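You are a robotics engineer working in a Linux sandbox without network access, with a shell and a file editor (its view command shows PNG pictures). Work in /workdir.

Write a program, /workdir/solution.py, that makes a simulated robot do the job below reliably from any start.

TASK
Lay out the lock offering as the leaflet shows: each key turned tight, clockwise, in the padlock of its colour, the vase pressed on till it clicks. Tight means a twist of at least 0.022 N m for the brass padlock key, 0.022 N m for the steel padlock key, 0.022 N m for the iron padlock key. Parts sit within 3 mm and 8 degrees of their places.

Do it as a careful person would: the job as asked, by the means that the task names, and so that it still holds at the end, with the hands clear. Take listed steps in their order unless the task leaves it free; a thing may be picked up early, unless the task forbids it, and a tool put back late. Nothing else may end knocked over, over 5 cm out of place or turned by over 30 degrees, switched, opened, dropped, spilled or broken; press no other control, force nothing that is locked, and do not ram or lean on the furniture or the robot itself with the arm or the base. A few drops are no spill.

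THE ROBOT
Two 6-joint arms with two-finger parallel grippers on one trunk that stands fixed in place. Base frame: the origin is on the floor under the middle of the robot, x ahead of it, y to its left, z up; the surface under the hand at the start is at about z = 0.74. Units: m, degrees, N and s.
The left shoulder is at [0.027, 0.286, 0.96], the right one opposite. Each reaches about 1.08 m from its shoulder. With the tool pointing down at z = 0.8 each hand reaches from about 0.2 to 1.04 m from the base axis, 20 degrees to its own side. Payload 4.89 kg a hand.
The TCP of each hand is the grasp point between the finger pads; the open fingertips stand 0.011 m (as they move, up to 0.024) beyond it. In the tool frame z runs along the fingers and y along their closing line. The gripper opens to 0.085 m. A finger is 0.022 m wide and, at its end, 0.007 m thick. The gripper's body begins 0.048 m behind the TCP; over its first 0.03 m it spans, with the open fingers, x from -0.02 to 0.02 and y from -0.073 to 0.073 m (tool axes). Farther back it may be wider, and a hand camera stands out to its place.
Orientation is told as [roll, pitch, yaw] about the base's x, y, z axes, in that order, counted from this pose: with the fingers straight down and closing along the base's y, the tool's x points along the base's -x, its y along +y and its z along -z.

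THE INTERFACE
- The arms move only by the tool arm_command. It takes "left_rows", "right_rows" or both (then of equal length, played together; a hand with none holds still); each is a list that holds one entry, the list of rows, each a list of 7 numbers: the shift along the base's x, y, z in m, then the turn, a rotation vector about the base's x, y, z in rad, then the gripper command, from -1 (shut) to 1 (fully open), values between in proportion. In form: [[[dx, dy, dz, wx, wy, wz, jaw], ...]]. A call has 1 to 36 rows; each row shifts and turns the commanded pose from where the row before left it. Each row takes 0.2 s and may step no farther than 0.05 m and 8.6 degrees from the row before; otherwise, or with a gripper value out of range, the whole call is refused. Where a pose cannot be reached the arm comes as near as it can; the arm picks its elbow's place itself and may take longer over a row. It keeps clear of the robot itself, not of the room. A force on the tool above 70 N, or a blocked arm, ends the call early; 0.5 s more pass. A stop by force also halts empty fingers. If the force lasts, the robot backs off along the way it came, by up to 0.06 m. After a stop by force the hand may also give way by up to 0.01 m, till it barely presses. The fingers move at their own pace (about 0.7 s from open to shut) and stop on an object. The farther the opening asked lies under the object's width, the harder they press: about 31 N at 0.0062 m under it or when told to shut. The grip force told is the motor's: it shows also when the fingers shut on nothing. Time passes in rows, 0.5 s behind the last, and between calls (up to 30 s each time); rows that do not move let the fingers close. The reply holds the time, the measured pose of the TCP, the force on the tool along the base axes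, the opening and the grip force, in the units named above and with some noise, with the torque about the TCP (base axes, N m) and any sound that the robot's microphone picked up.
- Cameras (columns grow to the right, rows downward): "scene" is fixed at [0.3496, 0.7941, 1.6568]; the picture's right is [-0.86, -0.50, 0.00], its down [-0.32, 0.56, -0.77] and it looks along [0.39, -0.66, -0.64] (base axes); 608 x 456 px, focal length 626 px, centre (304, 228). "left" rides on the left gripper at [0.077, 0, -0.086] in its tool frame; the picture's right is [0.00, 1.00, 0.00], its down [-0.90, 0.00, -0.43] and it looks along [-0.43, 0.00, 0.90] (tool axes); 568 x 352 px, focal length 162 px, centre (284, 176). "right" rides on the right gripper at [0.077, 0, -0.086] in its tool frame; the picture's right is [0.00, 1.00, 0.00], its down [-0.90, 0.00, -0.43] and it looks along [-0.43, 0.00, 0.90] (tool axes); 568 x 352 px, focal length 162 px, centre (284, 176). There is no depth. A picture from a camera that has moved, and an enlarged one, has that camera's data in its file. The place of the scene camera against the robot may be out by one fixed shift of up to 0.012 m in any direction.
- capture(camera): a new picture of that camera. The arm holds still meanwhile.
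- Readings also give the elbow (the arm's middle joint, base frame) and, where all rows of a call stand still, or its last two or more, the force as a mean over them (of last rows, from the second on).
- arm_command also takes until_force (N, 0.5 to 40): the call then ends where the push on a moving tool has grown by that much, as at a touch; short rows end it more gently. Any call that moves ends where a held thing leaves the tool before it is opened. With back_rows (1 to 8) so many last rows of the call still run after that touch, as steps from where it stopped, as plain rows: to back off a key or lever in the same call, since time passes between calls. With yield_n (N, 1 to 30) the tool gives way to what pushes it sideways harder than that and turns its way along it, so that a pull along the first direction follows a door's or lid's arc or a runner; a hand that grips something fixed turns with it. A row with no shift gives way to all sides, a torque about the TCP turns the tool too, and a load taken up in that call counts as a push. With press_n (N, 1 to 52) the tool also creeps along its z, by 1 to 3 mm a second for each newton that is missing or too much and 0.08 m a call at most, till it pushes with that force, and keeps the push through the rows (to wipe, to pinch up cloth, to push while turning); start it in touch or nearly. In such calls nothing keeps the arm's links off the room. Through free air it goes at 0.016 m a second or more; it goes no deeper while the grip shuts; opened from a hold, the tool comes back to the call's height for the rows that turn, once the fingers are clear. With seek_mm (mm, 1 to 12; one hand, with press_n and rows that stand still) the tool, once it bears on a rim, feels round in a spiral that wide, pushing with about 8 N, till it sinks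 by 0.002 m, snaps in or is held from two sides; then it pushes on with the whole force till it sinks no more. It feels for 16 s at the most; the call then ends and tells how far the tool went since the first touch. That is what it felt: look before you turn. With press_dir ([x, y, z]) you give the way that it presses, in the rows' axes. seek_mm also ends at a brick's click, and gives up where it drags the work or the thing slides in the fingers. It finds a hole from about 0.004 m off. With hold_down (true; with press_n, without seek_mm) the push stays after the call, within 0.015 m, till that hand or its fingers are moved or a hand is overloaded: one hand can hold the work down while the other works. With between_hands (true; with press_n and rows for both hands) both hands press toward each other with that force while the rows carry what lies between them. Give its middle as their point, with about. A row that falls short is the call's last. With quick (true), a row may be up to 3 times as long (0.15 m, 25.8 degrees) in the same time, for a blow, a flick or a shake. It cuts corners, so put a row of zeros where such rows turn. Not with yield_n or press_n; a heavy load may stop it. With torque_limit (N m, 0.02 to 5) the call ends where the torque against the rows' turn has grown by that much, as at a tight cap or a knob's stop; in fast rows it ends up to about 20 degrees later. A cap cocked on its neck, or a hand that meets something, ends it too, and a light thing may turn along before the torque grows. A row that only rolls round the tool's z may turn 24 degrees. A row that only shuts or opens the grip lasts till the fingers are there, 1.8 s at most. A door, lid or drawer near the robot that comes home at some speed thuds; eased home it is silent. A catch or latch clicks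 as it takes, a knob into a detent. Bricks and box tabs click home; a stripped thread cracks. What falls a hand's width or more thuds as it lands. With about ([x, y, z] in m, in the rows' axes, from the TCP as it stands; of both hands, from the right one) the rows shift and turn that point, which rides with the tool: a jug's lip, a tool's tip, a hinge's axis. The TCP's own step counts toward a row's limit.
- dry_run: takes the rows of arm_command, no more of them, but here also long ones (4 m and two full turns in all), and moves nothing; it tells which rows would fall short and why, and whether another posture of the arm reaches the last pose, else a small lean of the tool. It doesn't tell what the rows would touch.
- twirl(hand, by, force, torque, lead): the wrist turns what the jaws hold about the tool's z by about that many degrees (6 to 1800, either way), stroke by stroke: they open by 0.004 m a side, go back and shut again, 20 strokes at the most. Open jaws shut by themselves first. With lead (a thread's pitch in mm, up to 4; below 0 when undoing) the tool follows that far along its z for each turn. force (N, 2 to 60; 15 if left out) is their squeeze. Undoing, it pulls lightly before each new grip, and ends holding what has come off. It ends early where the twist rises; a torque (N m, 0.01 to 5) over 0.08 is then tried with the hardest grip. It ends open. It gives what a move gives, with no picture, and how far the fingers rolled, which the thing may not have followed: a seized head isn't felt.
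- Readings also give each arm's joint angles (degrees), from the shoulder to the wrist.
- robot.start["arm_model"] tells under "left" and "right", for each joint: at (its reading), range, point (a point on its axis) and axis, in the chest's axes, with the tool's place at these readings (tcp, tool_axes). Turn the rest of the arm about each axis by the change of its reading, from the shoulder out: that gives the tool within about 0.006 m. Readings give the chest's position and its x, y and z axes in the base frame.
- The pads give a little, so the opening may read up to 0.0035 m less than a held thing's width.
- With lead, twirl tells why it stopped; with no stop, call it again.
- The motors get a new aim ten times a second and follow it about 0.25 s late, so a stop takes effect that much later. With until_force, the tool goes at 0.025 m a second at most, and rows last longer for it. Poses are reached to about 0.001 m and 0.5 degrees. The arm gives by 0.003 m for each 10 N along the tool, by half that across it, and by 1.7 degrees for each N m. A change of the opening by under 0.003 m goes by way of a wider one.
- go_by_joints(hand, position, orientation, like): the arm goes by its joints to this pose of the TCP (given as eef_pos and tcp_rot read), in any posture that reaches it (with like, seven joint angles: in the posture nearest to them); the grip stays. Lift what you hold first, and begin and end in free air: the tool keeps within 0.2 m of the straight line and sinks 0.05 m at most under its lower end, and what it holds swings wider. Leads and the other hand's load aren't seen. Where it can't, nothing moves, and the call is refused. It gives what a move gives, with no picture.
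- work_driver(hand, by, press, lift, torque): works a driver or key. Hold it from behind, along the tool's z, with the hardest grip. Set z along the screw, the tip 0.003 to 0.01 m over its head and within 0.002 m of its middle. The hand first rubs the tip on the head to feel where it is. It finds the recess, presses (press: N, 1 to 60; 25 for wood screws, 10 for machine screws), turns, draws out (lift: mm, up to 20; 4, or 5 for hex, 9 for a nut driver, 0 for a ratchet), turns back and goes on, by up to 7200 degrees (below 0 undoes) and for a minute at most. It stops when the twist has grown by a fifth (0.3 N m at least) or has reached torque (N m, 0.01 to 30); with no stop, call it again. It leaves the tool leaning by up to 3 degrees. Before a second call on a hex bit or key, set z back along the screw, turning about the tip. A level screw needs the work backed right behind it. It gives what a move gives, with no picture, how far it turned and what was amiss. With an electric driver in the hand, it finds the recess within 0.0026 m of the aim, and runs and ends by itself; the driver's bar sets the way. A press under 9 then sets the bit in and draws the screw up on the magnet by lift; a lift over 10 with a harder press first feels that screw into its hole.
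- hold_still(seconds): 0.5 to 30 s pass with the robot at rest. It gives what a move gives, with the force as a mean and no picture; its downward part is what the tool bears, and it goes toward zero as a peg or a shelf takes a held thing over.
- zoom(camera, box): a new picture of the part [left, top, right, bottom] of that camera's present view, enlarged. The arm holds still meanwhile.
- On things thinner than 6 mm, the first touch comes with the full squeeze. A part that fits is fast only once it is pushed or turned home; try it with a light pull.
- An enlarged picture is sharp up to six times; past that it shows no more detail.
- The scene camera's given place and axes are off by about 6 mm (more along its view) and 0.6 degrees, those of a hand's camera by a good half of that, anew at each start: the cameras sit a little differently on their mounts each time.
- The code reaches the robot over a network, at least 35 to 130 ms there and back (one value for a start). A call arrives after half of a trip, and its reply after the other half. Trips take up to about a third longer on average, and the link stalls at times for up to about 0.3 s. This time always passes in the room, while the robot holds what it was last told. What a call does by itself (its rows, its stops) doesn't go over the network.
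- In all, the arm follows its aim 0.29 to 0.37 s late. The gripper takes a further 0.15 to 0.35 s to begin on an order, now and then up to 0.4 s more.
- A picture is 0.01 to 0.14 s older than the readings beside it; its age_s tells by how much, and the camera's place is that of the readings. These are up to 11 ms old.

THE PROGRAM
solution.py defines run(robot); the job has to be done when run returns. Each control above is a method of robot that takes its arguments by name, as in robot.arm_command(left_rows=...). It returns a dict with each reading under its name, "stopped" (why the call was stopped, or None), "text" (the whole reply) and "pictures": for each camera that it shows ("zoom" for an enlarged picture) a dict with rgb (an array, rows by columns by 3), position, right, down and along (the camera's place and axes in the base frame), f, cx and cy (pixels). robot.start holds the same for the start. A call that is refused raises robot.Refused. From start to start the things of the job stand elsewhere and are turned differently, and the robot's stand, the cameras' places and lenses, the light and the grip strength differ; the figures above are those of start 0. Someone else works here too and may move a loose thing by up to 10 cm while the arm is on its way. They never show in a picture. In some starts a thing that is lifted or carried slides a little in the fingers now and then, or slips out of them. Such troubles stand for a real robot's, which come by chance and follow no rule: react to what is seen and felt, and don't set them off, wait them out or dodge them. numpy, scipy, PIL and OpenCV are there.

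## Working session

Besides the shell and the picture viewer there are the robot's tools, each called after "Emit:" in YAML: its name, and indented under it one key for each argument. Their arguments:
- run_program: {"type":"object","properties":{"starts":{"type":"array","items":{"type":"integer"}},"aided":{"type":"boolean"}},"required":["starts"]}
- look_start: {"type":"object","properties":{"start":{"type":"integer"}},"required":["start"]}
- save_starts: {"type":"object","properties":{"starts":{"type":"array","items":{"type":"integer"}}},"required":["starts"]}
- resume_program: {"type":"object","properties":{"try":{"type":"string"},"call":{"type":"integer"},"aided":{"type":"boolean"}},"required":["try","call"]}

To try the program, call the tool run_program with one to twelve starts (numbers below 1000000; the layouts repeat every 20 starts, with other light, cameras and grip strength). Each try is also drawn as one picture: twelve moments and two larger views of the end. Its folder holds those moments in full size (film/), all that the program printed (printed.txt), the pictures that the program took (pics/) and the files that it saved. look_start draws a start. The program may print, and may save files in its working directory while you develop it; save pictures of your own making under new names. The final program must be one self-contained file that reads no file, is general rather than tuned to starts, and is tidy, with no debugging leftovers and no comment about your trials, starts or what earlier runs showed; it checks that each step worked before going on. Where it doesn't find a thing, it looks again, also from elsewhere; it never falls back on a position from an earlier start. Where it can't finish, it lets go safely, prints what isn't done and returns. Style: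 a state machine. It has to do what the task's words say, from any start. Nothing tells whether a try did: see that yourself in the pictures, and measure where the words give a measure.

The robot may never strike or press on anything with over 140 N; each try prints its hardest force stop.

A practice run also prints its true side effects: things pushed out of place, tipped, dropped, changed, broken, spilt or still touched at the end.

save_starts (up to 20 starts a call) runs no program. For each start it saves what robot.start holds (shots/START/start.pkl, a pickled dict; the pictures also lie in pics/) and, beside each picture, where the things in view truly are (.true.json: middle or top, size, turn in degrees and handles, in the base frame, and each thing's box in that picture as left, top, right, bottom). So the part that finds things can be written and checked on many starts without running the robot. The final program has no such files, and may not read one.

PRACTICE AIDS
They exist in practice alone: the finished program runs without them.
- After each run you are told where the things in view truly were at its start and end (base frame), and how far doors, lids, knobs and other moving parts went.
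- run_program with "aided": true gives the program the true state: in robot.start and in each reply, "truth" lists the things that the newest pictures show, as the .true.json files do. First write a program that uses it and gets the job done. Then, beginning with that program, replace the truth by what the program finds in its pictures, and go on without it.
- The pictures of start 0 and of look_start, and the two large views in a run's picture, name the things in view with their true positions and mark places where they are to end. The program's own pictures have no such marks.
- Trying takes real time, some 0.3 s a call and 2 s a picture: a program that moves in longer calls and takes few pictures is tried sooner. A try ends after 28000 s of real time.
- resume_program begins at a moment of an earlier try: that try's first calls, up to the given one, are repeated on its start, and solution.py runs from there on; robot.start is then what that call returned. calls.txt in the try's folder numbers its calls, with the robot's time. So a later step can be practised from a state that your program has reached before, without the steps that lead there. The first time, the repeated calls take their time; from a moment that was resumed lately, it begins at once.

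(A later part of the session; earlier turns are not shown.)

View /tmp/m298.png

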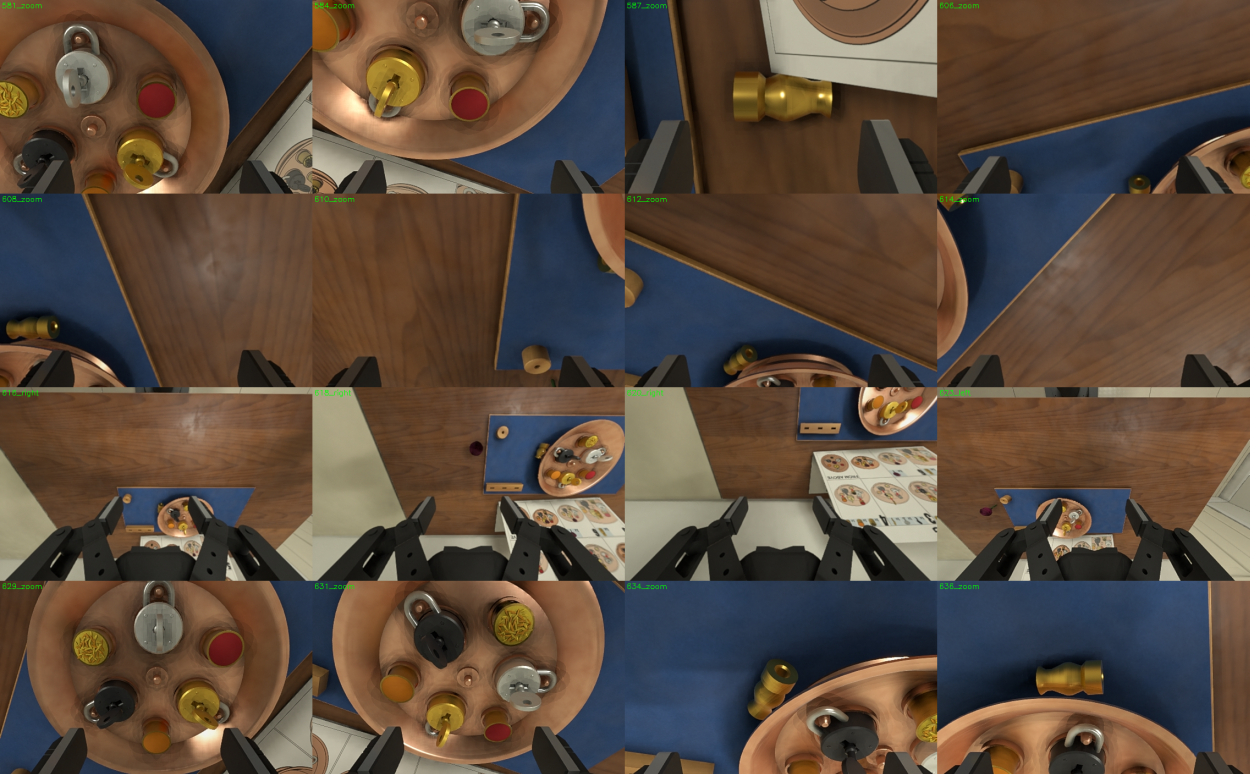

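```bash
cd /workdir; cat src/g_job.py
```

```text
# --------------------------------------------------------------------------- the job

STEPS = [(PADLOCK, METALS), (KEY, METALS), (CUP, FILLS), (VASE, ('',)), (ROSE, ('',))]
STILL_THERE = 0.36      # the share of its edges that shows a body where it was expected
MOST_TRIES, MOST_SETBACKS, MOST_SEARCHES, MOST_STEPS = 18, 24, 5, 600
KEY_TRAVEL = 180.0      # degrees from where a key goes in to its stop
KEY_TWIST = 0.06        # newton metres that show a key to be at its stop, well over the 0.022 asked
PUSHES = {PADLOCK: 4, KEY: 6, CUP: 4, VASE: 15, ROSE: 6}      # newtons that a part is seated with
# How far a seated part may seem to be off: sideways, upward, tilted and turned.
SEATED = {PADLOCK: (2.6, 2.2, 5, 20), KEY: (6, 4.5, 20, 180), CUP: (2.6, 2.2, 5, 180),
          VASE: (2.6, 2.2, 5, 180), ROSE: (6, 4.2, 20, 180)}
# Sets of views, each as the hand's yaw from its arm's heading, its lean, and the camera's distance.
TWO_SIDES, OTHER_SIDES = [(-45, 0, 185), (45, 10, 185)], [(-115, 15, 200), (0, 25, 200), (115, 15, 200)]


class State(Enum):
    SURVEY = auto()
    CALIBRATE = auto()
    SEARCH = auto()
    CHOOSE = auto()
    PREPARE = auto()
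    PICK = auto()
    BRING = auto()
    PUT = auto()
    VERIFY = auto()
    TIGHTEN = auto()
    STRAIGHTEN = auto()
    DRAG = auto()
    RECOVER = auto()
    REVIEW = auto()
    FINISH = auto()
    DONE = auto()


class Setback(Exception):
    """A step did not go as planned."""


def parking(side):
    return shift(450, SIDES[side] * 520, 1030) @ DOWN


def within_reach(side, pose):
    """The pose, drawn back toward the robot as far as the arm needs."""
    while reserve(side, pose) < 8 and pose[0, 3] > 400:
        pose = shift(-10) @ pose
    return pose


class Job:
    """The state machine; each state is the method of its name and returns the next state."""

    def __init__(self, robot):
        self.robot, self.world = robot, World()
        self.arms = {side: Arm(robot, side) for side in SIDES}
        self.arm = self.arms['left']
        self.part = self.plan = None
        self.grasp = None           # the tool's pose in the frame of the part that it holds
        self.wide_views, self.calibrated = [], False
        self.tiles = []             # points still to look at for a part that is missing
        self.doubted = []           # bodies to look at again before going on
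        self.turns = Counter()      # how far each key has been turned in its padlock
        self.tries, self.setbacks, self.searches, self.trims = Counter(), Counter(), Counter(), Counter()
        self.detours = self.reviews = 0

    def run(self):
        state = State.SURVEY
        for step in itertools.count():
            if step == MOST_STEPS:
                state = State.FINISH
            try:
                state = getattr(self, state.name.lower())()
            except (Setback, self.robot.Refused, ValueError) as trouble:
                name = self.part.name if self.part else 'the search'
                print(f'{name}, {state.name.lower()}: {trouble}')
                self.setbacks[name] += 1
                hopeless = self.setbacks[name] > MOST_SETBACKS
                state = State.DONE if state is State.FINISH else State.FINISH if hopeless else State.RECOVER
            if state is State.DONE:
                return self.report()

    def report(self):
        undone = [f'{colour} {shape.name}'.strip() for shape, colours in STEPS for colour in colours
                  if not self.is_done(self.world.find(shape, colour))]
        print('Not done: ' + ', '.join(undone) if undone else 'The lock offering is laid out.')

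    @staticmethod
    def is_done(part):
        return bool(part and part.base and (part.fast or part.shape not in (KEY, VASE)))

    # ----- moving

    @property
    def load(self):
        """The held part in the tool's frame."""
        return None if self.grasp is None else Body(self.part.shape, inverse(self.grasp))

    @property
    def idle(self):
        return next(arm for arm in self.arms.values() if arm is not self.arm)

    def send_idle(self, target):
        """Move the idle arm, if there is a way; tells whether it is at the target."""
        if gap_between(self.idle.pose, target) > 20:
            self.idle.opening = FULL_OPENING
            self.idle.follow(route(self.world, self.idle, target, FULL_OPENING) or [])
        return gap_between(self.idle.pose, target) < 20

    def park_idle(self):
        if not self.send_idle(parking(self.idle.side)):
            raise Setback('the idle arm is in the way')

    def follow(self, poses, **options):
        """Move the working arm; tells whether a stop that was asked for came."""
        stopped = self.arm.follow(poses, **options)
        if self.load:
            self.world.move(self.part, self.arm.pose @ self.load.pose)
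            if self.arm.width < max(1.5, 0.7 * self.plan.hold.width):
                self.grasp = None
                raise Setback('it slipped out of the fingers')
        if stopped and not options:
            raise Setback(f'the arm stopped ({stopped})')
        return bool(stopped)

    def move(self, pose, step=25.0, **options):
        return self.follow(straight_way(self.arm.side, self.arm.pose, pose, step), **options)

    def settle(self, pose):
        """Go to a pose nearby and trim what the move leaves over."""
        for _ in range(5):
            if (gap_between(self.arm.pose, pose) < 0.45
                    and np.linalg.norm(rotation_between(self.arm.pose, pose)) < 0.6):
                break
            self.move(pose, 12)

    def try_travel(self, target, opening=FULL_OPENING):
        """Go over everything to a target, if there is a way."""
        if gap_between(self.arm.pose, target) > 80:
            self.park_idle()
        if not self.load:
            self.arm.opening = opening
        way = route(self.world, self.arm, target, self.arm.width if self.load else opening,
                    self.load, [self.part, *self.world.riders(self.part)] if self.load else [])
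        if way:
            self.follow(way)
            if gap_between(self.arm.pose, target) > 12:
                raise Setback('the arm fell short')
        return bool(way)

    def travel(self, target, opening=FULL_OPENING):
        if not self.try_travel(target, opening):
            raise Setback('there is no clear way')

    def rise(self):
        """Straight up, gently at first, till the hand and its load are over the loose parts."""
        start = self.arm.pose
        low = lowest(self.arm.side, start[None], self.arm.width, self.load)[0]
        height = self.world.ground(start[:3, 3]) + HOVER - low if self.world.dish else 0
        if height > 5:
            height = max(height, HOVER - 15)
            self.follow([shift(z=z) @ start for z in (2, 5, 10, 16, 24, 36, (36 + height) / 2, height)])

    def let_go(self):
        self.grasp = None
        self.arm.grip(max(self.plan.hold.opening, self.arm.width + 6))
        self.rise()

    # ----- looking

    def arm_for(self, point):
        """The working arm if it reaches a point with ease, else the nearer one."""
        distance = {side: np.linalg.norm((point - SHOULDER * [1, SIDES[side], 1])[:2]) for side in SIDES}
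        return self.arm.side if distance[self.arm.side] < 860 else min(distance, key=distance.get)

    def inspect(self, point, span, but=(), wishes=TWO_SIDES, side=None):
        """Close views of a point from several sides."""
        self.arm = self.arms[side or self.arm_for(point)]
        views = []
        for *wish, distance in wishes:
            poses = (pose for farther in (0, 70, 160) for pose in viewpoints(
                self.world, self.arm.side, point, distance + farther, wish, views, but)[:4])
            if any(self.try_travel(pose) for pose in poses):
                views.append(self.arm.look(point, span))
        if not views:
            raise Setback('there is no place to look from')
        return views

    def track(self, body, views, spread=LEVEL, tolerances=COARSE):
        """Refit a body near its last pose; tells whether it is still there."""
        others = self.world.bodies(body)
        fitted = fit(body, views, spread, others, tolerances)
        there = support(fitted, views, others) > STILL_THERE
        if there:
            self.world.move(body, fitted.pose)
        return there

    def look_across(self, point):
        """The idle hand's view of a point under the working hand, in a list that may be empty."""
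        side = self.idle.side
        pose = shift(point[0] - 40, point[1] + SIDES[side] * 360, self.world.table + 270) @ DOWN
        if not self.send_idle(within_reach(side, pose)):
            return []
        view = self.idle.look(point, 90)
        view.screens.append(Body(hand_shape(round(self.arm.width)), self.arm.pose))
        return [view]

    def track_load(self, view, doubtful=False):
        """Find how the part lies in the fingers now. The idle hand looks too if it seems to have slid,
        and always at the rose, whose round head can swivel any way between the pads."""
        part, axes, others = self.part, view.tool[:3, :3], self.world.bodies(self.part)
        swivels = part.shape is ROSE
        expected = Body(part.shape, self.arm.pose @ self.load.pose)
        views = [view]
        body = fit(expected, views, (1.0, 0.4, 1.0, 1.5, 4, 1.5), others, axes=axes)
        if swivels or doubtful or support(body, views, others) < 0.6:
            pinch, angles = carry(expected.pose, self.plan.hold.height * Z), range(-24, 25, 6)
            slides = [shift(z=-drop) @ turn_about(pinch, axes @ (x, y, 0))
                      for drop, x, y in itertools.product((0, 4, 8), angles if swivels else (0,), angles)]
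            guesses = [Body(part.shape, slide @ expected.pose) for slide in slides]
            slid = self.best_slide(body, guesses, views, axes)
            if swivels or doubtful or slid is not body:
                views += self.look_across(expected.middle)
                body = fit(expected, views, (1.0, 0.4, 1.0, 1.5, 4, 1.5), others, axes=axes)
                body = self.best_slide(body, guesses, views, axes)
        if support(body, views, others) > 0.3:
            part.pose, self.grasp = body.pose, inverse(body.pose) @ self.arm.pose

    def best_slide(self, body, guesses, views, axes):
        """The best fit from the guesses if it is clearly better than the body, else the body."""
        others = self.world.bodies(self.part)
        guesses = sorted(guesses, key=lambda guess: -merit(guess, views, others, 1.0))[:6]
        slid, _ = best_fit(guesses, views, (2, 1, 2, 5, 8, 3), others, tolerances=COARSE, axes=axes)
        margin = 0.05 * evidence(body, views, others)[1]
        return slid if merit(slid, views, others) > merit(body, views, others) + margin else body

    def identify(self, views, point, shapes, reach, but=()):
        """The body that the views show near a point, or None; in doubt, more views are added."""
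        body, score = recognise(self.world, views, point, shapes, reach, but)
        if GLIMPSED < score < SURE:
            views += self.inspect(body.middle, 100, but, OTHER_SIDES)
            body, score = recognise(self.world, views, body.middle, shapes, 25, but)
        return body if score > SEEN else None

    def look_wide(self, centre, offsets):
        """A wide view with each hand from each offset ahead of a centre."""
        views = []
        for side in sorted(SIDES, key=lambda side: side != self.arm.side):
            self.arm = self.arms[side]
            for ahead, aside, height in offsets:
                place = centre[0] + ahead, centre[1] + SIDES[side] * aside, self.world.table + height
                if self.try_travel(within_reach(side, shift(*place) @ DOWN)):
                    views.append(self.arm.capture())
        return views

    # ----- finding things

    def survey(self):
        """Find the board, the leaflet and the dish, and take wide views of the table."""
        world = self.world
        round_ = self.searches['table'] % 3
        self.searches['table'] += 1
        if not world.board:
            world.board = find_board(self.look_wide((610 + 90 * round_, 0), [(0, 200, 310)]), world.table)
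        if not world.board:
            raise Setback('the board is not in sight')
        offsets = [[(-125, 230, 310), (140, 230, 310)], [(-220, 120, 230), (10, 330, 230), (200, 330, 290)],
                   [(-230, 330, 280), (-30, 100, 290), (190, 130, 320)]][round_]
        views = self.wide_views = self.look_wide(world.board.pose[:3, 3], offsets)
        world.board.pose = (find_board(views, world.table) or world.board).pose
        world.leaflet = find_leaflet(views, world.board)
        world.wall = Body(WALL, shift(world.board.pose[0, 3] + WALL_BEHIND_BOARD, 0, world.table))
        self.locate_dish()
        return State.SEARCH if self.calibrated else State.CALIBRATE

    def locate_dish(self):
        world = self.world
        if self.calibrated and self.track(world.dish, self.inspect(world.dish.middle, 190, world.bodies())):
            return
        near = np.r_[(world.dish or world.board).pose[:2, 3], world.table + BOARD_HEIGHT]
        view = min(self.wide_views,
                   key=lambda view: np.linalg.norm(view.project(near) - view.size * (0.5, 0.3)))
        dish, score = find_dish(view, near, 140)
        if score < 0.3 - 0.01 * len(world.riders(world.dish)):
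            raise Setback('the dish is not in sight')
        if not world.dish:
            world.dish = dish
        elif world.riders(world.dish):
            world.move(world.dish, min((dish.pose @ turn(Z, third) for third in (0, 120, 240)),
                                       key=lambda pose: abs(wrap(yaw_of(pose) - yaw_of(world.dish.pose)))))
        else:
            world.dish.pose = dish.pose

    def calibrate(self):
        """Find how each camera sits on its hand, from views of the empty dish."""
        world = self.world
        wishes = [(0, -20, 330), (-100, 0, 200), (0, 20, 165), (100, 0, 200), (40, 20, 380)]
        for side in sorted(SIDES, key=lambda side: side != self.arm.side):
            views = self.inspect(world.dish.pose[:3, 3] + DISH_FLOOR * Z, 190, [world.dish], wishes, side)
            dish = world.dish
            for tolerances in ((5, 3.5, 2.5, 1.6), COARSE):
                dish = fit(dish, views, STANDING, (), tolerances, calibrate=True)
            if support(dish, views) < 0.45:
                self.arm.mount_error = IDENTITY
                raise Setback('the dish does not fit its pictures')
            world.dish.pose = dish_turn(dish, views[0]).pose
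        world.board = fit(world.board, self.wide_views, LEVEL, world.bodies(world.board), (3, 2, 1))
        world.leaflet = fit(world.leaflet, self.wide_views, LEVEL, (), (3, 2))
        self.calibrated = True
        return State.SEARCH

    def missing(self):
        return [shape for shape, colours in STEPS if len(self.world.all_of(shape)) < len(colours)]
< truncated lines 313-406 >
...ace = Place(shift(z=PADLOCK_HEIGHT - KEY_DEPTH), world.find(PADLOCK, part.colour), KEY_DEPTH)
        elif part.shape is ROSE:
            place = Place(shift(z=ROSE_SEAT), world.find(VASE), 23)
        elif part.shape is VASE:
            return Place(shift(z=VASE_SEAT), world.dish, 9.5)
        else:
            return Place(seat_frame(part.colour), world.dish, 7) if part.colour else None
        return place if self.is_done(place.base) else None

    def choose(self):
        """Take up the first thing in the leaflet's order that is not done."""
        world = self.world
        self.part = None
        while self.doubted:
            body = self.doubted.pop()
            if body in world.parts:
                self.part = body
                return State.VERIFY
            if body in (world.dish, world.board):
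                return State.SURVEY
        for shape, colours in STEPS:
            for lost in self.missing():
                if self.searches[lost.name] < (MOST_SEARCHES if lost is shape else 2):
                    self.searches[lost.name] += 1
                    self.tiles = self.tiles or tiles_round(world, world.dish.middle)
                    return State.SURVEY
            world.name_colours(shape, colours)
            waiting = [part for part in world.all_of(shape) if not self.is_done(part)
                       and self.home(part) and self.tries[part.name] < MOST_TRIES]
            if waiting:
                self.part = min(waiting, key=lambda part: (not part.base, self.tries[part.name] // 3))
                self.tries[self.part.name] += 1
                if not self.part.base and self.is_seated(self.part, self.part.pose):
                    return State.VERIFY
                return State.TIGHTEN if shape is KEY and self.part.base else State.PREPARE
        return State.REVIEW

    def misfit(self, part, pose):
        """How far the part at a pose is from its place: sideways, upward, tilted and turned."""
        offset = inverse(self.home(part).pose) @ pose
        turned = wrap(yaw_of(offset), 360 / part.shape.symmetry) if part.shape.symmetry < 24 else 0.0
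        mark = {ROSE: ROSE_HEAD * Z, KEY: BOW_HEIGHT * Z}.get(part.shape, part.shape.middle)
        miss = carry(offset, mark) - mark
        return np.linalg.norm(miss[:2]), miss[2], tilt_of(offset), turned

    def is_seated(self, part, pose):
        return bool(self.home(part)) and np.all(np.abs(self.misfit(part, pose)) < SEATED[part.shape])

    @staticmethod
    def near(body, place):
        return np.linalg.norm((body.middle - carry(place.pose, body.shape.middle))[:2]) < 6

    def judge(self):
        """Decide from the part's measured pose whether it is seated, and what it needs next."""
        part, place = self.part, self.home(self.part)
        locked_in = place and self.turns[part.name] > 20 and self.near(part, place)
        if not locked_in and not self.is_seated(part, part.pose):
            part.base, part.fast = None, False
            return State.CHOOSE
        aside, above, tilt, turned = self.misfit(part, part.pose)
        part.base = place.base
        if part.shape in (KEY, ROSE):
            part.pose = place.pose @ turn(Z, yaw_of(inverse(place.pose) @ part.pose))
        print(f'{part.name}: {aside:.1f} mm off, {above:.1f} mm up, tilted {tilt:.1f}, turned {turned:.1f}')
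        if part.shape is KEY:
            self.turns[part.name] += wrap(-turned - self.turns[part.name], 180)
            part.fast &= self.turns[part.name] > KEY_TRAVEL - 12
            if part.fast:
                self.part = part.base
                return self.judge()
        if part.shape is PADLOCK and (abs(turned) > 3 or aside > 1.9) and self.trims[part.name] < 3:
            self.trims[part.name] += 1
            return State.STRAIGHTEN
        return State.CHOOSE

    def prepare(self):
        """Plan the way to the part's place. Failing that, plan to bring it to a rest from which that
        can be reached, to set aside what lies by it or by its place, or to drag it free."""
        world, part, home = self.world, self.part, self.home(self.part)
        tries, colour_known = self.tries[part.name], part.shades or part.shape is not CUP
        direct = plan_transfer(world, part, [home]) if colour_known else None
        tipped = tilt_of(part.pose) > 45 and part.shape is not ROSE
        awkward = not direct or (tipped or direct.hold.cost > SPARE_COST) and tries < 7
        self.plan = (plan_rest(world, part) if awkward else None) or direct
        if not self.plan or tries > 4:
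            self.part, self.plan = plan_clearing(world, part, home) or (part, self.plan)
        self.plan = self.plan or plan_drag(world, part)
        if not self.plan:
            raise Setback('no grasp on it is clear')
        return State.DRAG if self.plan.hold is FINGERTIP else State.PICK

    # ----- handling

    def reach_for(self, out):
        """Come over the part, look at it once more, and go to the planned grasp by way of out."""
        part, plan = self.part, self.plan
        planned = part.pose @ plan.grasp
        self.arm = self.arms[plan.side]
        self.travel(shift(*out + HOVER * Z) @ planned, plan.hold.opening)
        marker = part.base if part.shape is KEY and part.base else part
        if not self.track(marker, [self.arm.look(marker.middle, 85)]) and not out.any():
            raise Setback('it is not where it was')
        tool = part.pose @ plan.grasp
        if gap_between(tool, planned) > 5:
            raise Setback('it has moved')
        part.failed_grasps.append(tool)
        for offset in [out + 30 * Z, out, 1.5 * Z] if out.any() else [30 * Z]:
            if self.move(shift(*offset) @ tool, 6, until_force=6):
                raise Setback('something is in the way')
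        self.settle(shift(*offset) @ tool)
        sink = 2.5 * plan.hold.flat
        touched = self.move(shift(z=-sink) @ tool, 3.5, until_force=4)
        if touched and (self.arm.pose - tool)[2, 3] > sink - 0.5:
            raise Setback('the fingers met something')
        self.settle(shift(z=(self.arm.pose - tool)[2, 3] + 0.7) @ tool if sink else tool)

    def take_hold(self):
        self.reach_for(way_out(self.world, self.part))
        self.arm.grip(0)
        if not max(1.5, self.plan.hold.width - 4.2) < self.arm.width < self.plan.hold.width + 3:
            raise Setback(f'the fingers closed to {self.arm.width:.1f} mm')
        self.part.failed_grasps.pop()

    def pick(self):
        part = self.part
        self.take_hold()
        self.grasp = inverse(part.pose) @ self.arm.pose
        part.base, part.fast = None, False
        self.turns[part.name] = self.detours = 0
        out = way_out(self.world, part)
        if out.any():
            self.move(shift(*out) @ self.arm.pose, 4)
        self.rise()
        return State.BRING

    def drag(self):
        """Draw the part out of its corner under a fingertip."""
        part, step = self.part, (self.plan.place.pose - self.part.pose)[:3, 3]
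        self.reach_for(step)
        self.move(shift(z=-8) @ self.arm.pose, 1, until_force=3)
        way = straight_way(self.arm.side, self.arm.pose, shift(*step) @ self.arm.pose, 2)
        self.follow(way, press_n=4, press_dir=[0, 0, -1])
        self.world.move(part, shift(*step) @ part.pose)
        self.rise()
        return State.VERIFY

    def bring(self):
        """Carry the part over its place, and look at both."""
        place = self.plan.place
        for _ in range(3):
            plan = plan_release(self.world, self.part, self.plan, self.grasp, [place])
            if not plan:
                raise Setback('it cannot be put there as it lies in the fingers')
            self.grasp = plan.grasp
            self.travel(shift(z=HOVER) @ place.pose @ self.grasp)
            self.track_load(self.arm.look(self.part.middle, 80))
            span = 90 if place.base in self.world.parts else 170
            if place.base and not self.track(place.base, [self.arm.look(place.pose[:3, 3], span)]):
                self.doubted.append(place.base)
                raise Setback(f'the {place.base.shape.name} is not where it was')
            if gap_between(self.arm.pose, shift(z=HOVER) @ place.pose @ self.grasp) < 6:
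                break
        return State.PUT

    def lower(self, attempt):
        """Line the part up just over its place and let it down; tells how far above it stays."""
        part, place = self.part, self.plan.place
        over = shift(z=place.entry + 4)
        if self.move(over @ place.pose @ self.grasp, 6, until_force=5):
            return np.inf
        view = self.arm.look((part.middle + place.pose[:3, 3]) / 2, 95)
        self.track_load(view, doubtful=attempt > 0)
        if np.linalg.norm(rotation_between(part.pose, place.pose)) > 5 and not np.isfinite(
                grasp_costs(self.world, self.arm.side, part, place.pose, self.grasp[None], self.plan.hold)):
            raise Setback('it has swivelled in the fingers')
        if place.base:
            self.track(place.base, [view], (0.3, 0.3, 0.1, 0.1, 0.1, 0.5), FINE)
        seat = place.pose @ self.grasp
        self.settle(over @ seat)
        push = PUSHES[part.shape] if place.base else 3
        self.move(shift(z=-push / 3 - 1) @ seat, 1.5, until_force=push)
        if attempt > 1 and place.entry and (self.arm.pose - seat)[2, 3] > 2:
            self.follow([], rest=4, press_n=max(push, 6), seek_mm=4, press_dir=[0, 0, -1])
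        return (self.arm.pose - seat)[2, 3]

    def put(self):
        part, place = self.part, self.plan.place
        pressing = part.shape is VASE and place.base is self.world.dish
        self.arm.sounds.clear()
        for attempt in range(4):
            above = self.lower(attempt)
            clicked = any('snap' in sound or 'click' in sound for sound in self.arm.sounds)
            if clicked if pressing else above < (0.38 * place.entry or 8):
                break
            self.follow([shift(z=z) @ self.arm.pose for z in (2, 5, 9)])
        else:
            raise Setback(f'it stays {above:.1f} mm above its place')
        part.fast = pressing
        self.let_go()
        self.world.move(part, place.pose)
        return State.VERIFY

    def tighten(self):
        """Press the key home and give it one stroke clockwise; near the end in small steps, till the
        twist is there."""
        key, left = self.part, KEY_TRAVEL - self.turns[self.part.name]
        self.plan = plan_stroke(self.world, key, max(30.0, left + 18), self.arm.side)
        if not self.plan:
            raise Setback('no grasp on it is clear')
        self.take_hold()
        self.move(shift(z=-6) @ self.arm.pose, 0.6, until_force=3)
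        start, swing = self.arm.pose, self.plan.swing
        axle = carry(start @ inverse(self.plan.grasp), (0, 0, BOW_HEIGHT))

        def swung():
            return swing / 2 + wrap(-yaw_of(self.arm.pose @ inverse(start)) - swing / 2)

        free = float(np.clip(left - 10, 0, swing))
        angles = np.r_[np.arange(free, 0, -5.0)[::-1], np.arange(free + 0.8, swing, 0.8)]
        self.follow([turn_about(axle, Z, -angle) @ start for angle in angles], rest=0, torque_limit=0.08)
        twist = self.arm.twist(axle)
        for _ in range(40):
            if twist > KEY_TWIST or swung() > swing - 1:
                break
            self.follow([turn_about(axle, Z, -0.5) @ self.arm.pose])
            twist = self.arm.twist(axle)
        key.pose = turn_about(axle, Z, -swung()) @ key.pose
        key.fast = twist > KEY_TWIST
        self.turns[key.name] += swung()
        print(f'{key.name}: turned by {swung():.0f} degrees, to a twist of {twist:.3f} N m')
        self.let_go()
        return State.VERIFY

    def straighten(self):
        """Set a padlock that its key has dragged round back in line with its seat."""
        part, place = self.part, self.home(self.part)
        self.plan = plan_transfer(self.world, part, [place])
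        if not self.plan:
            return State.CHOOSE
        correction = shift(z=0.5) @ place.pose @ inverse(part.pose)
        self.take_hold()
        self.follow(straight_way(self.arm.side, self.arm.pose, correction @ self.arm.pose, 0.5, 1.5))
        self.world.move(part, place.pose)
        self.let_go()
        return State.VERIFY

    def recover(self):
        """After a setback: put down what is held, get clear, and look again."""
        world, part = self.world, self.part
        if self.load:
            self.rise()
            spots = free_spots(world, part)
            upright = [place for spot in spots for place in upright_places(world, part, spot)]
            lying = [place for spot in spots for place in lying_places(part.shape, spot)]
            first, second = (lying, upright) if part.shape is ROSE else (upright, lying)
            plan = (plan_release(world, part, self.plan, self.grasp, first)
                    or plan_release(world, part, self.plan, self.grasp, second))
            if plan and self.detours < 3:
                self.plan, self.detours = plan, self.detours + 1
                return State.BRING
        self.get_clear()
        if part and self.setbacks[part.name] % 3 == 2:
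            self.doubted += [other for other in world.parts if other is not part and not other.fast
                             and gap_between(other.pose, part.pose) < 160]
        return State.VERIFY if part else State.SURVEY

    def get_clear(self):
        """Set down what is held where the hand is, open the fingers and rise."""
        if self.load:
            self.move(shift(z=self.world.table - self.arm.pose[2, 3]) @ self.arm.pose, 3, until_force=3)
        if self.arm.opening == 0:
            self.let_go()
        self.rise()

    # ----- ending

    def review(self):
        """Look over the whole dish, and go back to whatever does not seem to be in its place."""
        world = self.world
        self.reviews += 1
        if self.reviews > 3:
            return State.FINISH
        views = self.inspect(world.dish.pose[:3, 3] + 40 * Z, 190, world.bodies(),
                             [(-70, 5, 200), (0, -10, 200), (70, 5, 200)])
        if not self.track(world.dish, views):
            return State.SURVEY
        for part in world.riders(world.dish):
            if part.fast:
                continue
            seen = fit(part, views, STANDING, world.bodies(part), COARSE)
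            turned = part.shape.symmetry < 24 and abs(yaw_of(seen.pose @ inverse(part.pose))) > 4
            moved = gap_between(seen.pose, part.pose) > (5 if part.shape is ROSE else 2)
            if turned or moved or support(seen, views, world.bodies(part)) < STILL_THERE:
                self.doubted.append(part)
        return State.CHOOSE if self.doubted else State.FINISH

    def finish(self):
        self.get_clear()
        self.park_idle()
        self.travel(parking(self.arm.side))
        return State.DONE


def run(robot):
    Job(robot).run()
```

```bash
cd /workdir; cat src/b_shapes.py; cat dev/raw.py; cat dev/rb3.py | head -60; cat dev/t10.py
```

```text
# --------------------------------------------------------------------------- the things

TABLE_LEVEL, WALL_BEHIND_BOARD = 740.0, 385.0
BOARD_HALF, BOARD_HEIGHT = np.array([128.0, 268.0]), 9.0
DISH_FLOOR, DISH_FLOOR_RADIUS, DISH_RADIUS = 18.2, 85.5, 112.5
PADLOCK_HEIGHT, KEY_DEPTH, BOW_HEIGHT = 18.0, 12.3, 34.0
BOW_FRAME = shift(z=BOW_HEIGHT) @ turn(X, 90)
VASE_SEAT, ROSE_SEAT, ROSE_HEAD = 22.2, 18.7, 43.0
RACK_SLOTS = [shift(92, -195 + 45 * slot, BOARD_HEIGHT + 3) @ turn(Z, 90) for slot in (-1, 0, 1)]

METALS = ('brass', 'steel', 'iron')
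FILLS = ('kumkum', 'turmeric', 'rice')
# The leaflet's plan of the dish: each seat's distance from the middle and its bearing.
SEATS = {'brass': (47, 0), 'steel': (47, 120), 'iron': (47, 240),
         'kumkum': (63, 60), 'turmeric': (63, 300), 'rice': (63, 180)}


def seat_frame(colour):
    distance, bearing = SEATS[colour]
    return turn(Z, bearing) @ shift(distance, 0, DISH_FLOOR)


def patch_of(radii, height, frame=IDENTITY):
    return carry(frame, np.vstack([ring(radius, height)[:-1] for radius in radii]))


def dish_shape():
    bowl = [(0, 0, 0), (70, 0, 0), (70, 14, 0), (88, 14, 0), (DISH_RADIUS, 38.5, 0),
            (DISH_RADIUS, 40, 0), (110.5, 41, 0), (108, 40, 0), (DISH_FLOOR_RADIUS, DISH_FLOOR, 0.5),
            (0, DISH_FLOOR, 0)]
    boss = [(0, 0, 0), (11.1, 0, 0), (11.1, 3.8, 1), (4, 3.8, 0), (4, 12, 0), (3, 13, 0), (0, 13, 0)]
    peg = [(0, 0, 0), (3.7, 0, 0), (3.7, 11.5, 0), (2.2, 13, 0), (0, 13, 0)]
    solids, marks = [Lathe(bowl, limb=0.5, spacing=5), Lathe(boss, shift(z=DISH_FLOOR))], []
    for colour in SEATS:
        frame = seat_frame(colour)
        disc, inner, outer, top = (14.9, 21.6, 23.4, 4.8) if colour in METALS else (8.9, 14.5, 16.5, 5.8)
        solids.append(Lathe([(inner - 1, 0, 0), (outer, 0, 0), (outer, top, 0.4), (inner, top, 0.4),
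                             (inner - 1, 0, 0)], frame, limb=0))
        marks.append(carry_edges(frame, circle_edges(disc, 0, 2.0)))
        if colour in METALS:
            solids.append(Lathe(peg, frame @ shift(26.5), limb=0.5))
    return Shape('dish', solids, marks)


def board_shape():
    felt = Block((*-BOARD_HALF, 0), (*BOARD_HALF, BOARD_HEIGHT), (1, 0, 0), spacing=8)
    rack = Block((78, -261, BOARD_HEIGHT), (106, -129, 25.3), (1, 0.5, 0.5), spacing=3)
    stand = Lathe([(0, 0, 0), (15, 0, 0.6), (15, 19.6, 1), (4, 19.6, 1), (3, 5, 0), (0, 5, 0)],
                  shift(-85, -232, BOARD_HEIGHT))
    corners = [(-7.7, -3.1, 13.3), (7.7, -3.1, 13.3), (7.7, 3.1, 13.3), (-7.7, 3.1, 13.3)]
    marks = [carry_edges(slot, line_edges(a, b, 2.0))
             for slot in RACK_SLOTS for a, b in zip(corners, corners[1:] + corners)]
    return Shape('board', [felt, rack, stand], marks)


def padlock_shapes():
    """The padlock and its round body alone."""
    top = PADLOCK_HEIGHT
    body = Lathe([(0, 0, 0), (18.7, 0, 0), (20, 1.3, 0), (20, top - 1.2, 1), (18.8, top, 0.4),
                  (0, top, 0)])
    shackle = Hoop(-13.0, 9.9, 2.8, shift(25.1, 0, 9.6), 0.8)
    hole = circle_edges(4.2, top, 1.0, 1.2)
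    marks = [hole[np.abs(hole[:, 1]) > 3]]
    for a, b in itertools.product((-1, 1), repeat=2):
        marks.append(line_edges((3.5 * a, 2.6 * b, top), (8.3 * a, 2.6 * b, top), 0.8, 1.2))
        marks.append(line_edges((8.6 * a, 0, top), (8.6 * a, 2.4 * b, top), 0.8, 1.2))
    patch = patch_of((11.5, 16), top)
    return (Shape('padlock', [body, shackle], marks, patch, lying=turn(Y, -90)),
            Shape('padlock', [body], [hole], symmetry=24))


def key_shapes():
    """The key and its bow alone."""
    face = BOW_FRAME
    disc = [(0, -1.9, 0), (12.25, -1.9, 1), (12.25, 1.9, 1), (0, 1.9, 0)]
    bow = Lathe(disc, face)
    shaft = Lathe([(0, 0, 0), (1.8, 0, 0), (2.7, 1, 0), (2.7, 14.6, 0), (4, 15.3, 0), (4, 16.5, 0),
                   (2.7, 17.2, 0), (2.7, 23, 0), (0, 23, 0)], spacing=1.2)
    bit = Block((-7.2, -1, 1), (7.2, 1, 6), (0.6, 0.6, 0.6), spacing=1.2)
    marks = [carry_edges(face, circle_edges(3.55, side, 1.0, centre=(0, 5.5))) for side in (-1.9, 1.9)]
    rim = patch_of((12.3,), 0, face)
    patch = np.vstack([rim[rim[:, 2] > BOW_HEIGHT], patch_of((7,), 2, face), patch_of((7,), -2, face)])
    return (Shape('key', [bow, shaft, bit], marks, patch, symmetry=2, lying=turn(X, 94)),
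            Shape('bow', [Lathe(disc)]))


def rose_tints(rgb):
    """A picture in which only the pink head, made whole, and the green stem stand out."""
    red, green, blue = np.moveaxis(cv2.GaussianBlur(rgb, (0, 0), 1.0), -1, 0)
    light = red + green + blue + 15
    pink = ((np.minimum(red, blue) - green) / light > 0.035).astype(np.uint8)
    pink = cv2.morphologyEx(pink, cv2.MORPH_OPEN, np.ones((3, 3)))
    outlines, _ = cv2.findContours(cv2.morphologyEx(pink, cv2.MORPH_CLOSE, np.ones((7, 7))),
                                   cv2.RETR_EXTERNAL, cv2.CHAIN_APPROX_SIMPLE)
    head = cv2.GaussianBlur(cv2.drawContours(0 * light, outlines, -1, 1, cv2.FILLED), (0, 0), 1.5)
    stem = np.clip((green - np.maximum(red, blue)) / light / 0.06 + 0.4, 0, 1) * (1 - head)
    return 60 * np.dstack([head, stem, stem])


DISH, BOARD = dish_shape(), board_shape()
KEY, BOW = key_shapes()
PADLOCK, PADLOCK_BODY = padlock_shapes()
ROUND_PIECES = {KEY: BOW, PADLOCK: PADLOCK_BODY}
CUP = Shape('cup', [Lathe([(0, 0, 0), (11.9, 0, 0), (13, 1.1, 0), (13, 19.5, 0), (15.05, 24, 1),
                           (13.5, 24, 1), (7.5, 26.2, 0), (0, 27, 0)])],
            patch=patch_of((3, 6.5, 10), 26.8), symmetry=24, lying=turn(X, 85))
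VASE = Shape('vase', [Lathe([(0, 0, 0), (11, 0, 0.6), (11, 9.7, 1), (8, 12.6, 0.3), (10.1, 18, 0),
                             (10.8, 23, 0), (9.1, 29, 0), (7.1, 33.5, 0), (7.1, 37, 0), (9.55, 41, 1.5),
                             (5.7, 41, 1), (3.15, 38.3, 1), (3.15, 19, 0), (0, 19, 0)])],
             patch=patch_of((7.6,), 41), symmetry=24, lying=turn(X, 92))
ROSE = Shape('rose', [Lathe([(0, 0, 0), (1.5, 0, 0), (2.5, 1.2, 0), (2.5, 24, 0), (5, 29, 0), (0, 29, 0)],
                            limb=2.0, spacing=1.2),
                      Lathe([(0, 28, 0), (5, 29.5, 0), (13.4, 32, 0), (16.7, 40, 0), (18.8, 46.4, 0),
                             (14, 52, 0), (0, 53, 0)], limb=0.5)],
             symmetry=24, lying=turn(X, 66), tints=rose_tints)
LEAFLET = Shape('leaflet', [Block((0, -210, 0), (3, 210, 308), (1, 1, 1), turn(Y, 31), spacing=8),
                            Block((0, -210, 18), (30, 210, 290), frame=turn(Y, 31)),
                            Block((5, -210, 0), (193, 210, 3)), Block((150, -210, 0), (193, 210, 240))])
WALL = Shape('wall', [Block((0, -2000, 0), (500, 2000, 2000))])


# views of an unaided run, calibrated from its own dish pictures
from fb import *
def names_of(run):
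    return sorted([os.path.basename(p)[:-4] for p in glob.glob(f'/workdir/runs/{run}/pics/*.png') if not os.path.basename(p).startswith('000')],key=lambda s:int(s.split('_')[0]))
def pic(run,name):
    p=json.load(open(f'/workdir/runs/{run}/pics/{name}.json')); p['rgb']=cv2.imread(f'/workdir/runs/{run}/pics/{name}.png')[...,::-1]; return p
def mk(run,name,arm):
    p=pic(run,name); v=View(p,camera_pose(p),arm); v.name=name; return v
def opening(run,log=print):
    N=names_of(run); first=next(i for i,n in enumerate(N) if 'zoom' in n)
    wide=N[first-4:first]; arms={s:FA(s) for s in SIDES}
    W=[mk(run,n,arms[n.split('_')[1]]) for n in wide]
    board,sc,_,_=score(W)
    near=np.r_[board.pose[:2,3],749]
    view=min(W,key=lambda view: np.linalg.norm(view.project(near) - view.size * (0.5, 0.3)))
    dish,ds=find_dish(view,near,140)
    order=[wide[-1].split('_')[1]]; order+=[s for s in SIDES if s not in order]; sup=[]
    for k,s in enumerate(order):
        vs=[mk(run,n,arms[s]) for n in N[first+5*k:first+5*k+5]]
        for tol in ((5,3.5,2.5,1.6),COARSE): dish=fit(dish,vs,STANDING,(),tol,calibrate=True)
        sup.append(support(dish,vs))
    w=World(); w.dish=dish; w.board=fit(board,W,LEVEL,[dish],(3,2,1)); w.leaflet=find_leaflet(W,w.board)
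    vs=[mk(run,n,arms['right']) for n in N[first+10:first+12]]
    b=fit(w.board,vs,LEVEL,[dish],COARSE); bs=support(b,vs,[dish])
    if bs>0.36: w.board=b
    ks=[support(fit(Body(KEY,w.board.pose@s),vs,(8,8,.3,2,2,8),w.bodies(),COARSE),vs,w.bodies()) for s in RACK_SLOTS]
    log(run,'board %.2f dish %.2f cal'%(sc,ds),np.round(sup,2),'rack board %.2f keys'%bs,np.round(ks,2))
    return w,arms
if __name__=='__main__':
    for d in sorted(glob.glob('/workdir/runs/03[45]_*')+glob.glob('/workdir/runs/029_*')): opening(os.path.basename(d))
from raw import *
def laid(run):
    w,arms=opening(run,lambda *a:0); w.wall=Body(WALL,shift(w.board.pose[0,3]+385,0,740))
    w.dish.pose=dish_turn(w.dish,mk(run,[n for n in names_of(run) if 'zoom' in n][5],arms['left'])).pose
    for c in METALS:
        p=Part(PADLOCK,w.dish.pose@seat_frame(c),colour=c,base=w.dish); w.parts+=[p,Part(KEY,p.pose@shift(z=PADLOCK_HEIGHT-KEY_DEPTH),colour=c,base=p)]
    w.parts+=[Part(CUP,w.dish.pose@seat_frame(c),colour=c,base=w.dish) for c in FILLS]+[Part(VASE,w.dish.pose@shift(z=VASE_SEAT),base=w.dish)]
    return w,arms
def say(w,rose,tag):
    home=Place(shift(z=ROSE_SEAT),w.find(VASE),23); p=plan_transfer(w,rose,[home])
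    if not p: return print(tag,'none')
    r=plan_release(w,rose,p,p.grasp,[home])
    print(tag,'%s cost %.1f hold %.1f eye %2.0f lean %2.0f/%2.0f'%(p.side[0],p.cost,p.hold.cost,angle_between((p.grasp@CAMERA_MOUNT)[:3,3]-43*Z,Z),180-tilt_of(rose.pose@p.grasp),180-tilt_of(home.pose@r.grasp)))
run='036_start261'; w,arms=laid(run); a=FA('right')
for pair in (('643','645'),('690','692')):
    vs=[mk(run,n+'_zoom',a) for n in pair]; pt=vs[0].on_level(vs[0].size/2,757)
    b,sc=recognise(w,vs,pt,[ROSE],45); rose=Part(ROSE,b.pose); w.parts.append(rose); say(w,rose,f'{pair[0]} tilt {tilt_of(b.pose):.0f}'); w.parts.pop()
for place in lying_places(ROSE,np.array([637,-335,740.])):
    rose=Part(ROSE,place.pose); w.parts.append(rose); say(w,rose,'heading %4.0f'%np.degrees(np.arctan2(place.pose[1,2],place.pose[0,2]))); w.parts.pop()
# offline: can a part be brought home from random fallen poses?  t10.py shape tilt count [dish]
from t9 import *
import time
def case(a):
    name,tilt,k,where=a; rng=np.random.default_rng(k); w=world((2,5,7,1)[k%4]); J=Job.__new__(Job); J.world=w
    for sh,cs in STEPS:
        if sh.name==name: break
        for c in cs: p=w.find(sh,c); h=J.home(p); p.pose=h.pose; p.base=h.base; p.fast=True
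    p=w.find(sh,cs[k%len(cs)])
    while 1:
        xy=w.dish.pose[:2,3]+(rng.uniform(-85,85,2) if where=='dish' else rng.uniform((-250,-330),(170,330)))
        if (where=='dish')!=(w.dish_distance(np.r_[xy,0])<100): continue
        p.pose=shift(*xy,800)@turn(Z,rng.uniform(0,360))@resting_places(sh,(0,0,0),turn(X,tilt),1)[0].pose; p.pose=shift(z=-w.gap_under(p))@p.pose
        if room(w,p.skin[None],0.,[b for b in w.bodies(p)])[0]>-.3 and abs(p.skin[:,2].min()-w.ground(p.middle))<1: break
    o=f'{name} {tilt} {np.round(p.middle-w.dish.pose[:3,3])} R{w.dish_distance(p.middle):.0f}:'; t0=time.time()
    for i in range(4):
        h=J.home(p); d=plan_transfer(w,p,[h]); tip=tilt_of(p.pose)>45 and sh is not ROSE
        pl=(plan_rest(w,p) if tip or not d or d.hold.cost>4 else None) or d or plan_drag(w,p)
        if not pl: o+=' NONE'; break
        if pl.hold is FINGERTIP: o+=f' drag{(pl.place.pose-p.pose)[:2,3].round()}'; p.pose=pl.place.pose; continue
        r=plan_release(w,p,pl,pl.grasp,[pl.place])
        o+=f" {pl.side[0]}{pl.cost:.1f}{'' if pl is d else '*'}({pl.hold.height:g},{pl.hold.depth:g},{pl.hold.aside:g},{pl.hold.width:g}){180-tilt_of(p.pose@pl.grasp):.0f}/{180-tilt_of(pl.place.pose@r.grasp):.0f}>{tilt_of(pl.place.pose):.0f}"
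        p.pose=pl.place.pose
        if pl is d: break
    return o+f' {time.time()-t0:.0f}s'
if __name__=='__main__':
    n=sys.argv
    for o in Pool(2).imap(case,[(n[1],int(n[2]),k,n[4] if len(n)>4 else '') for k in range(int(n[3]))]): print(o,flush=True)
```

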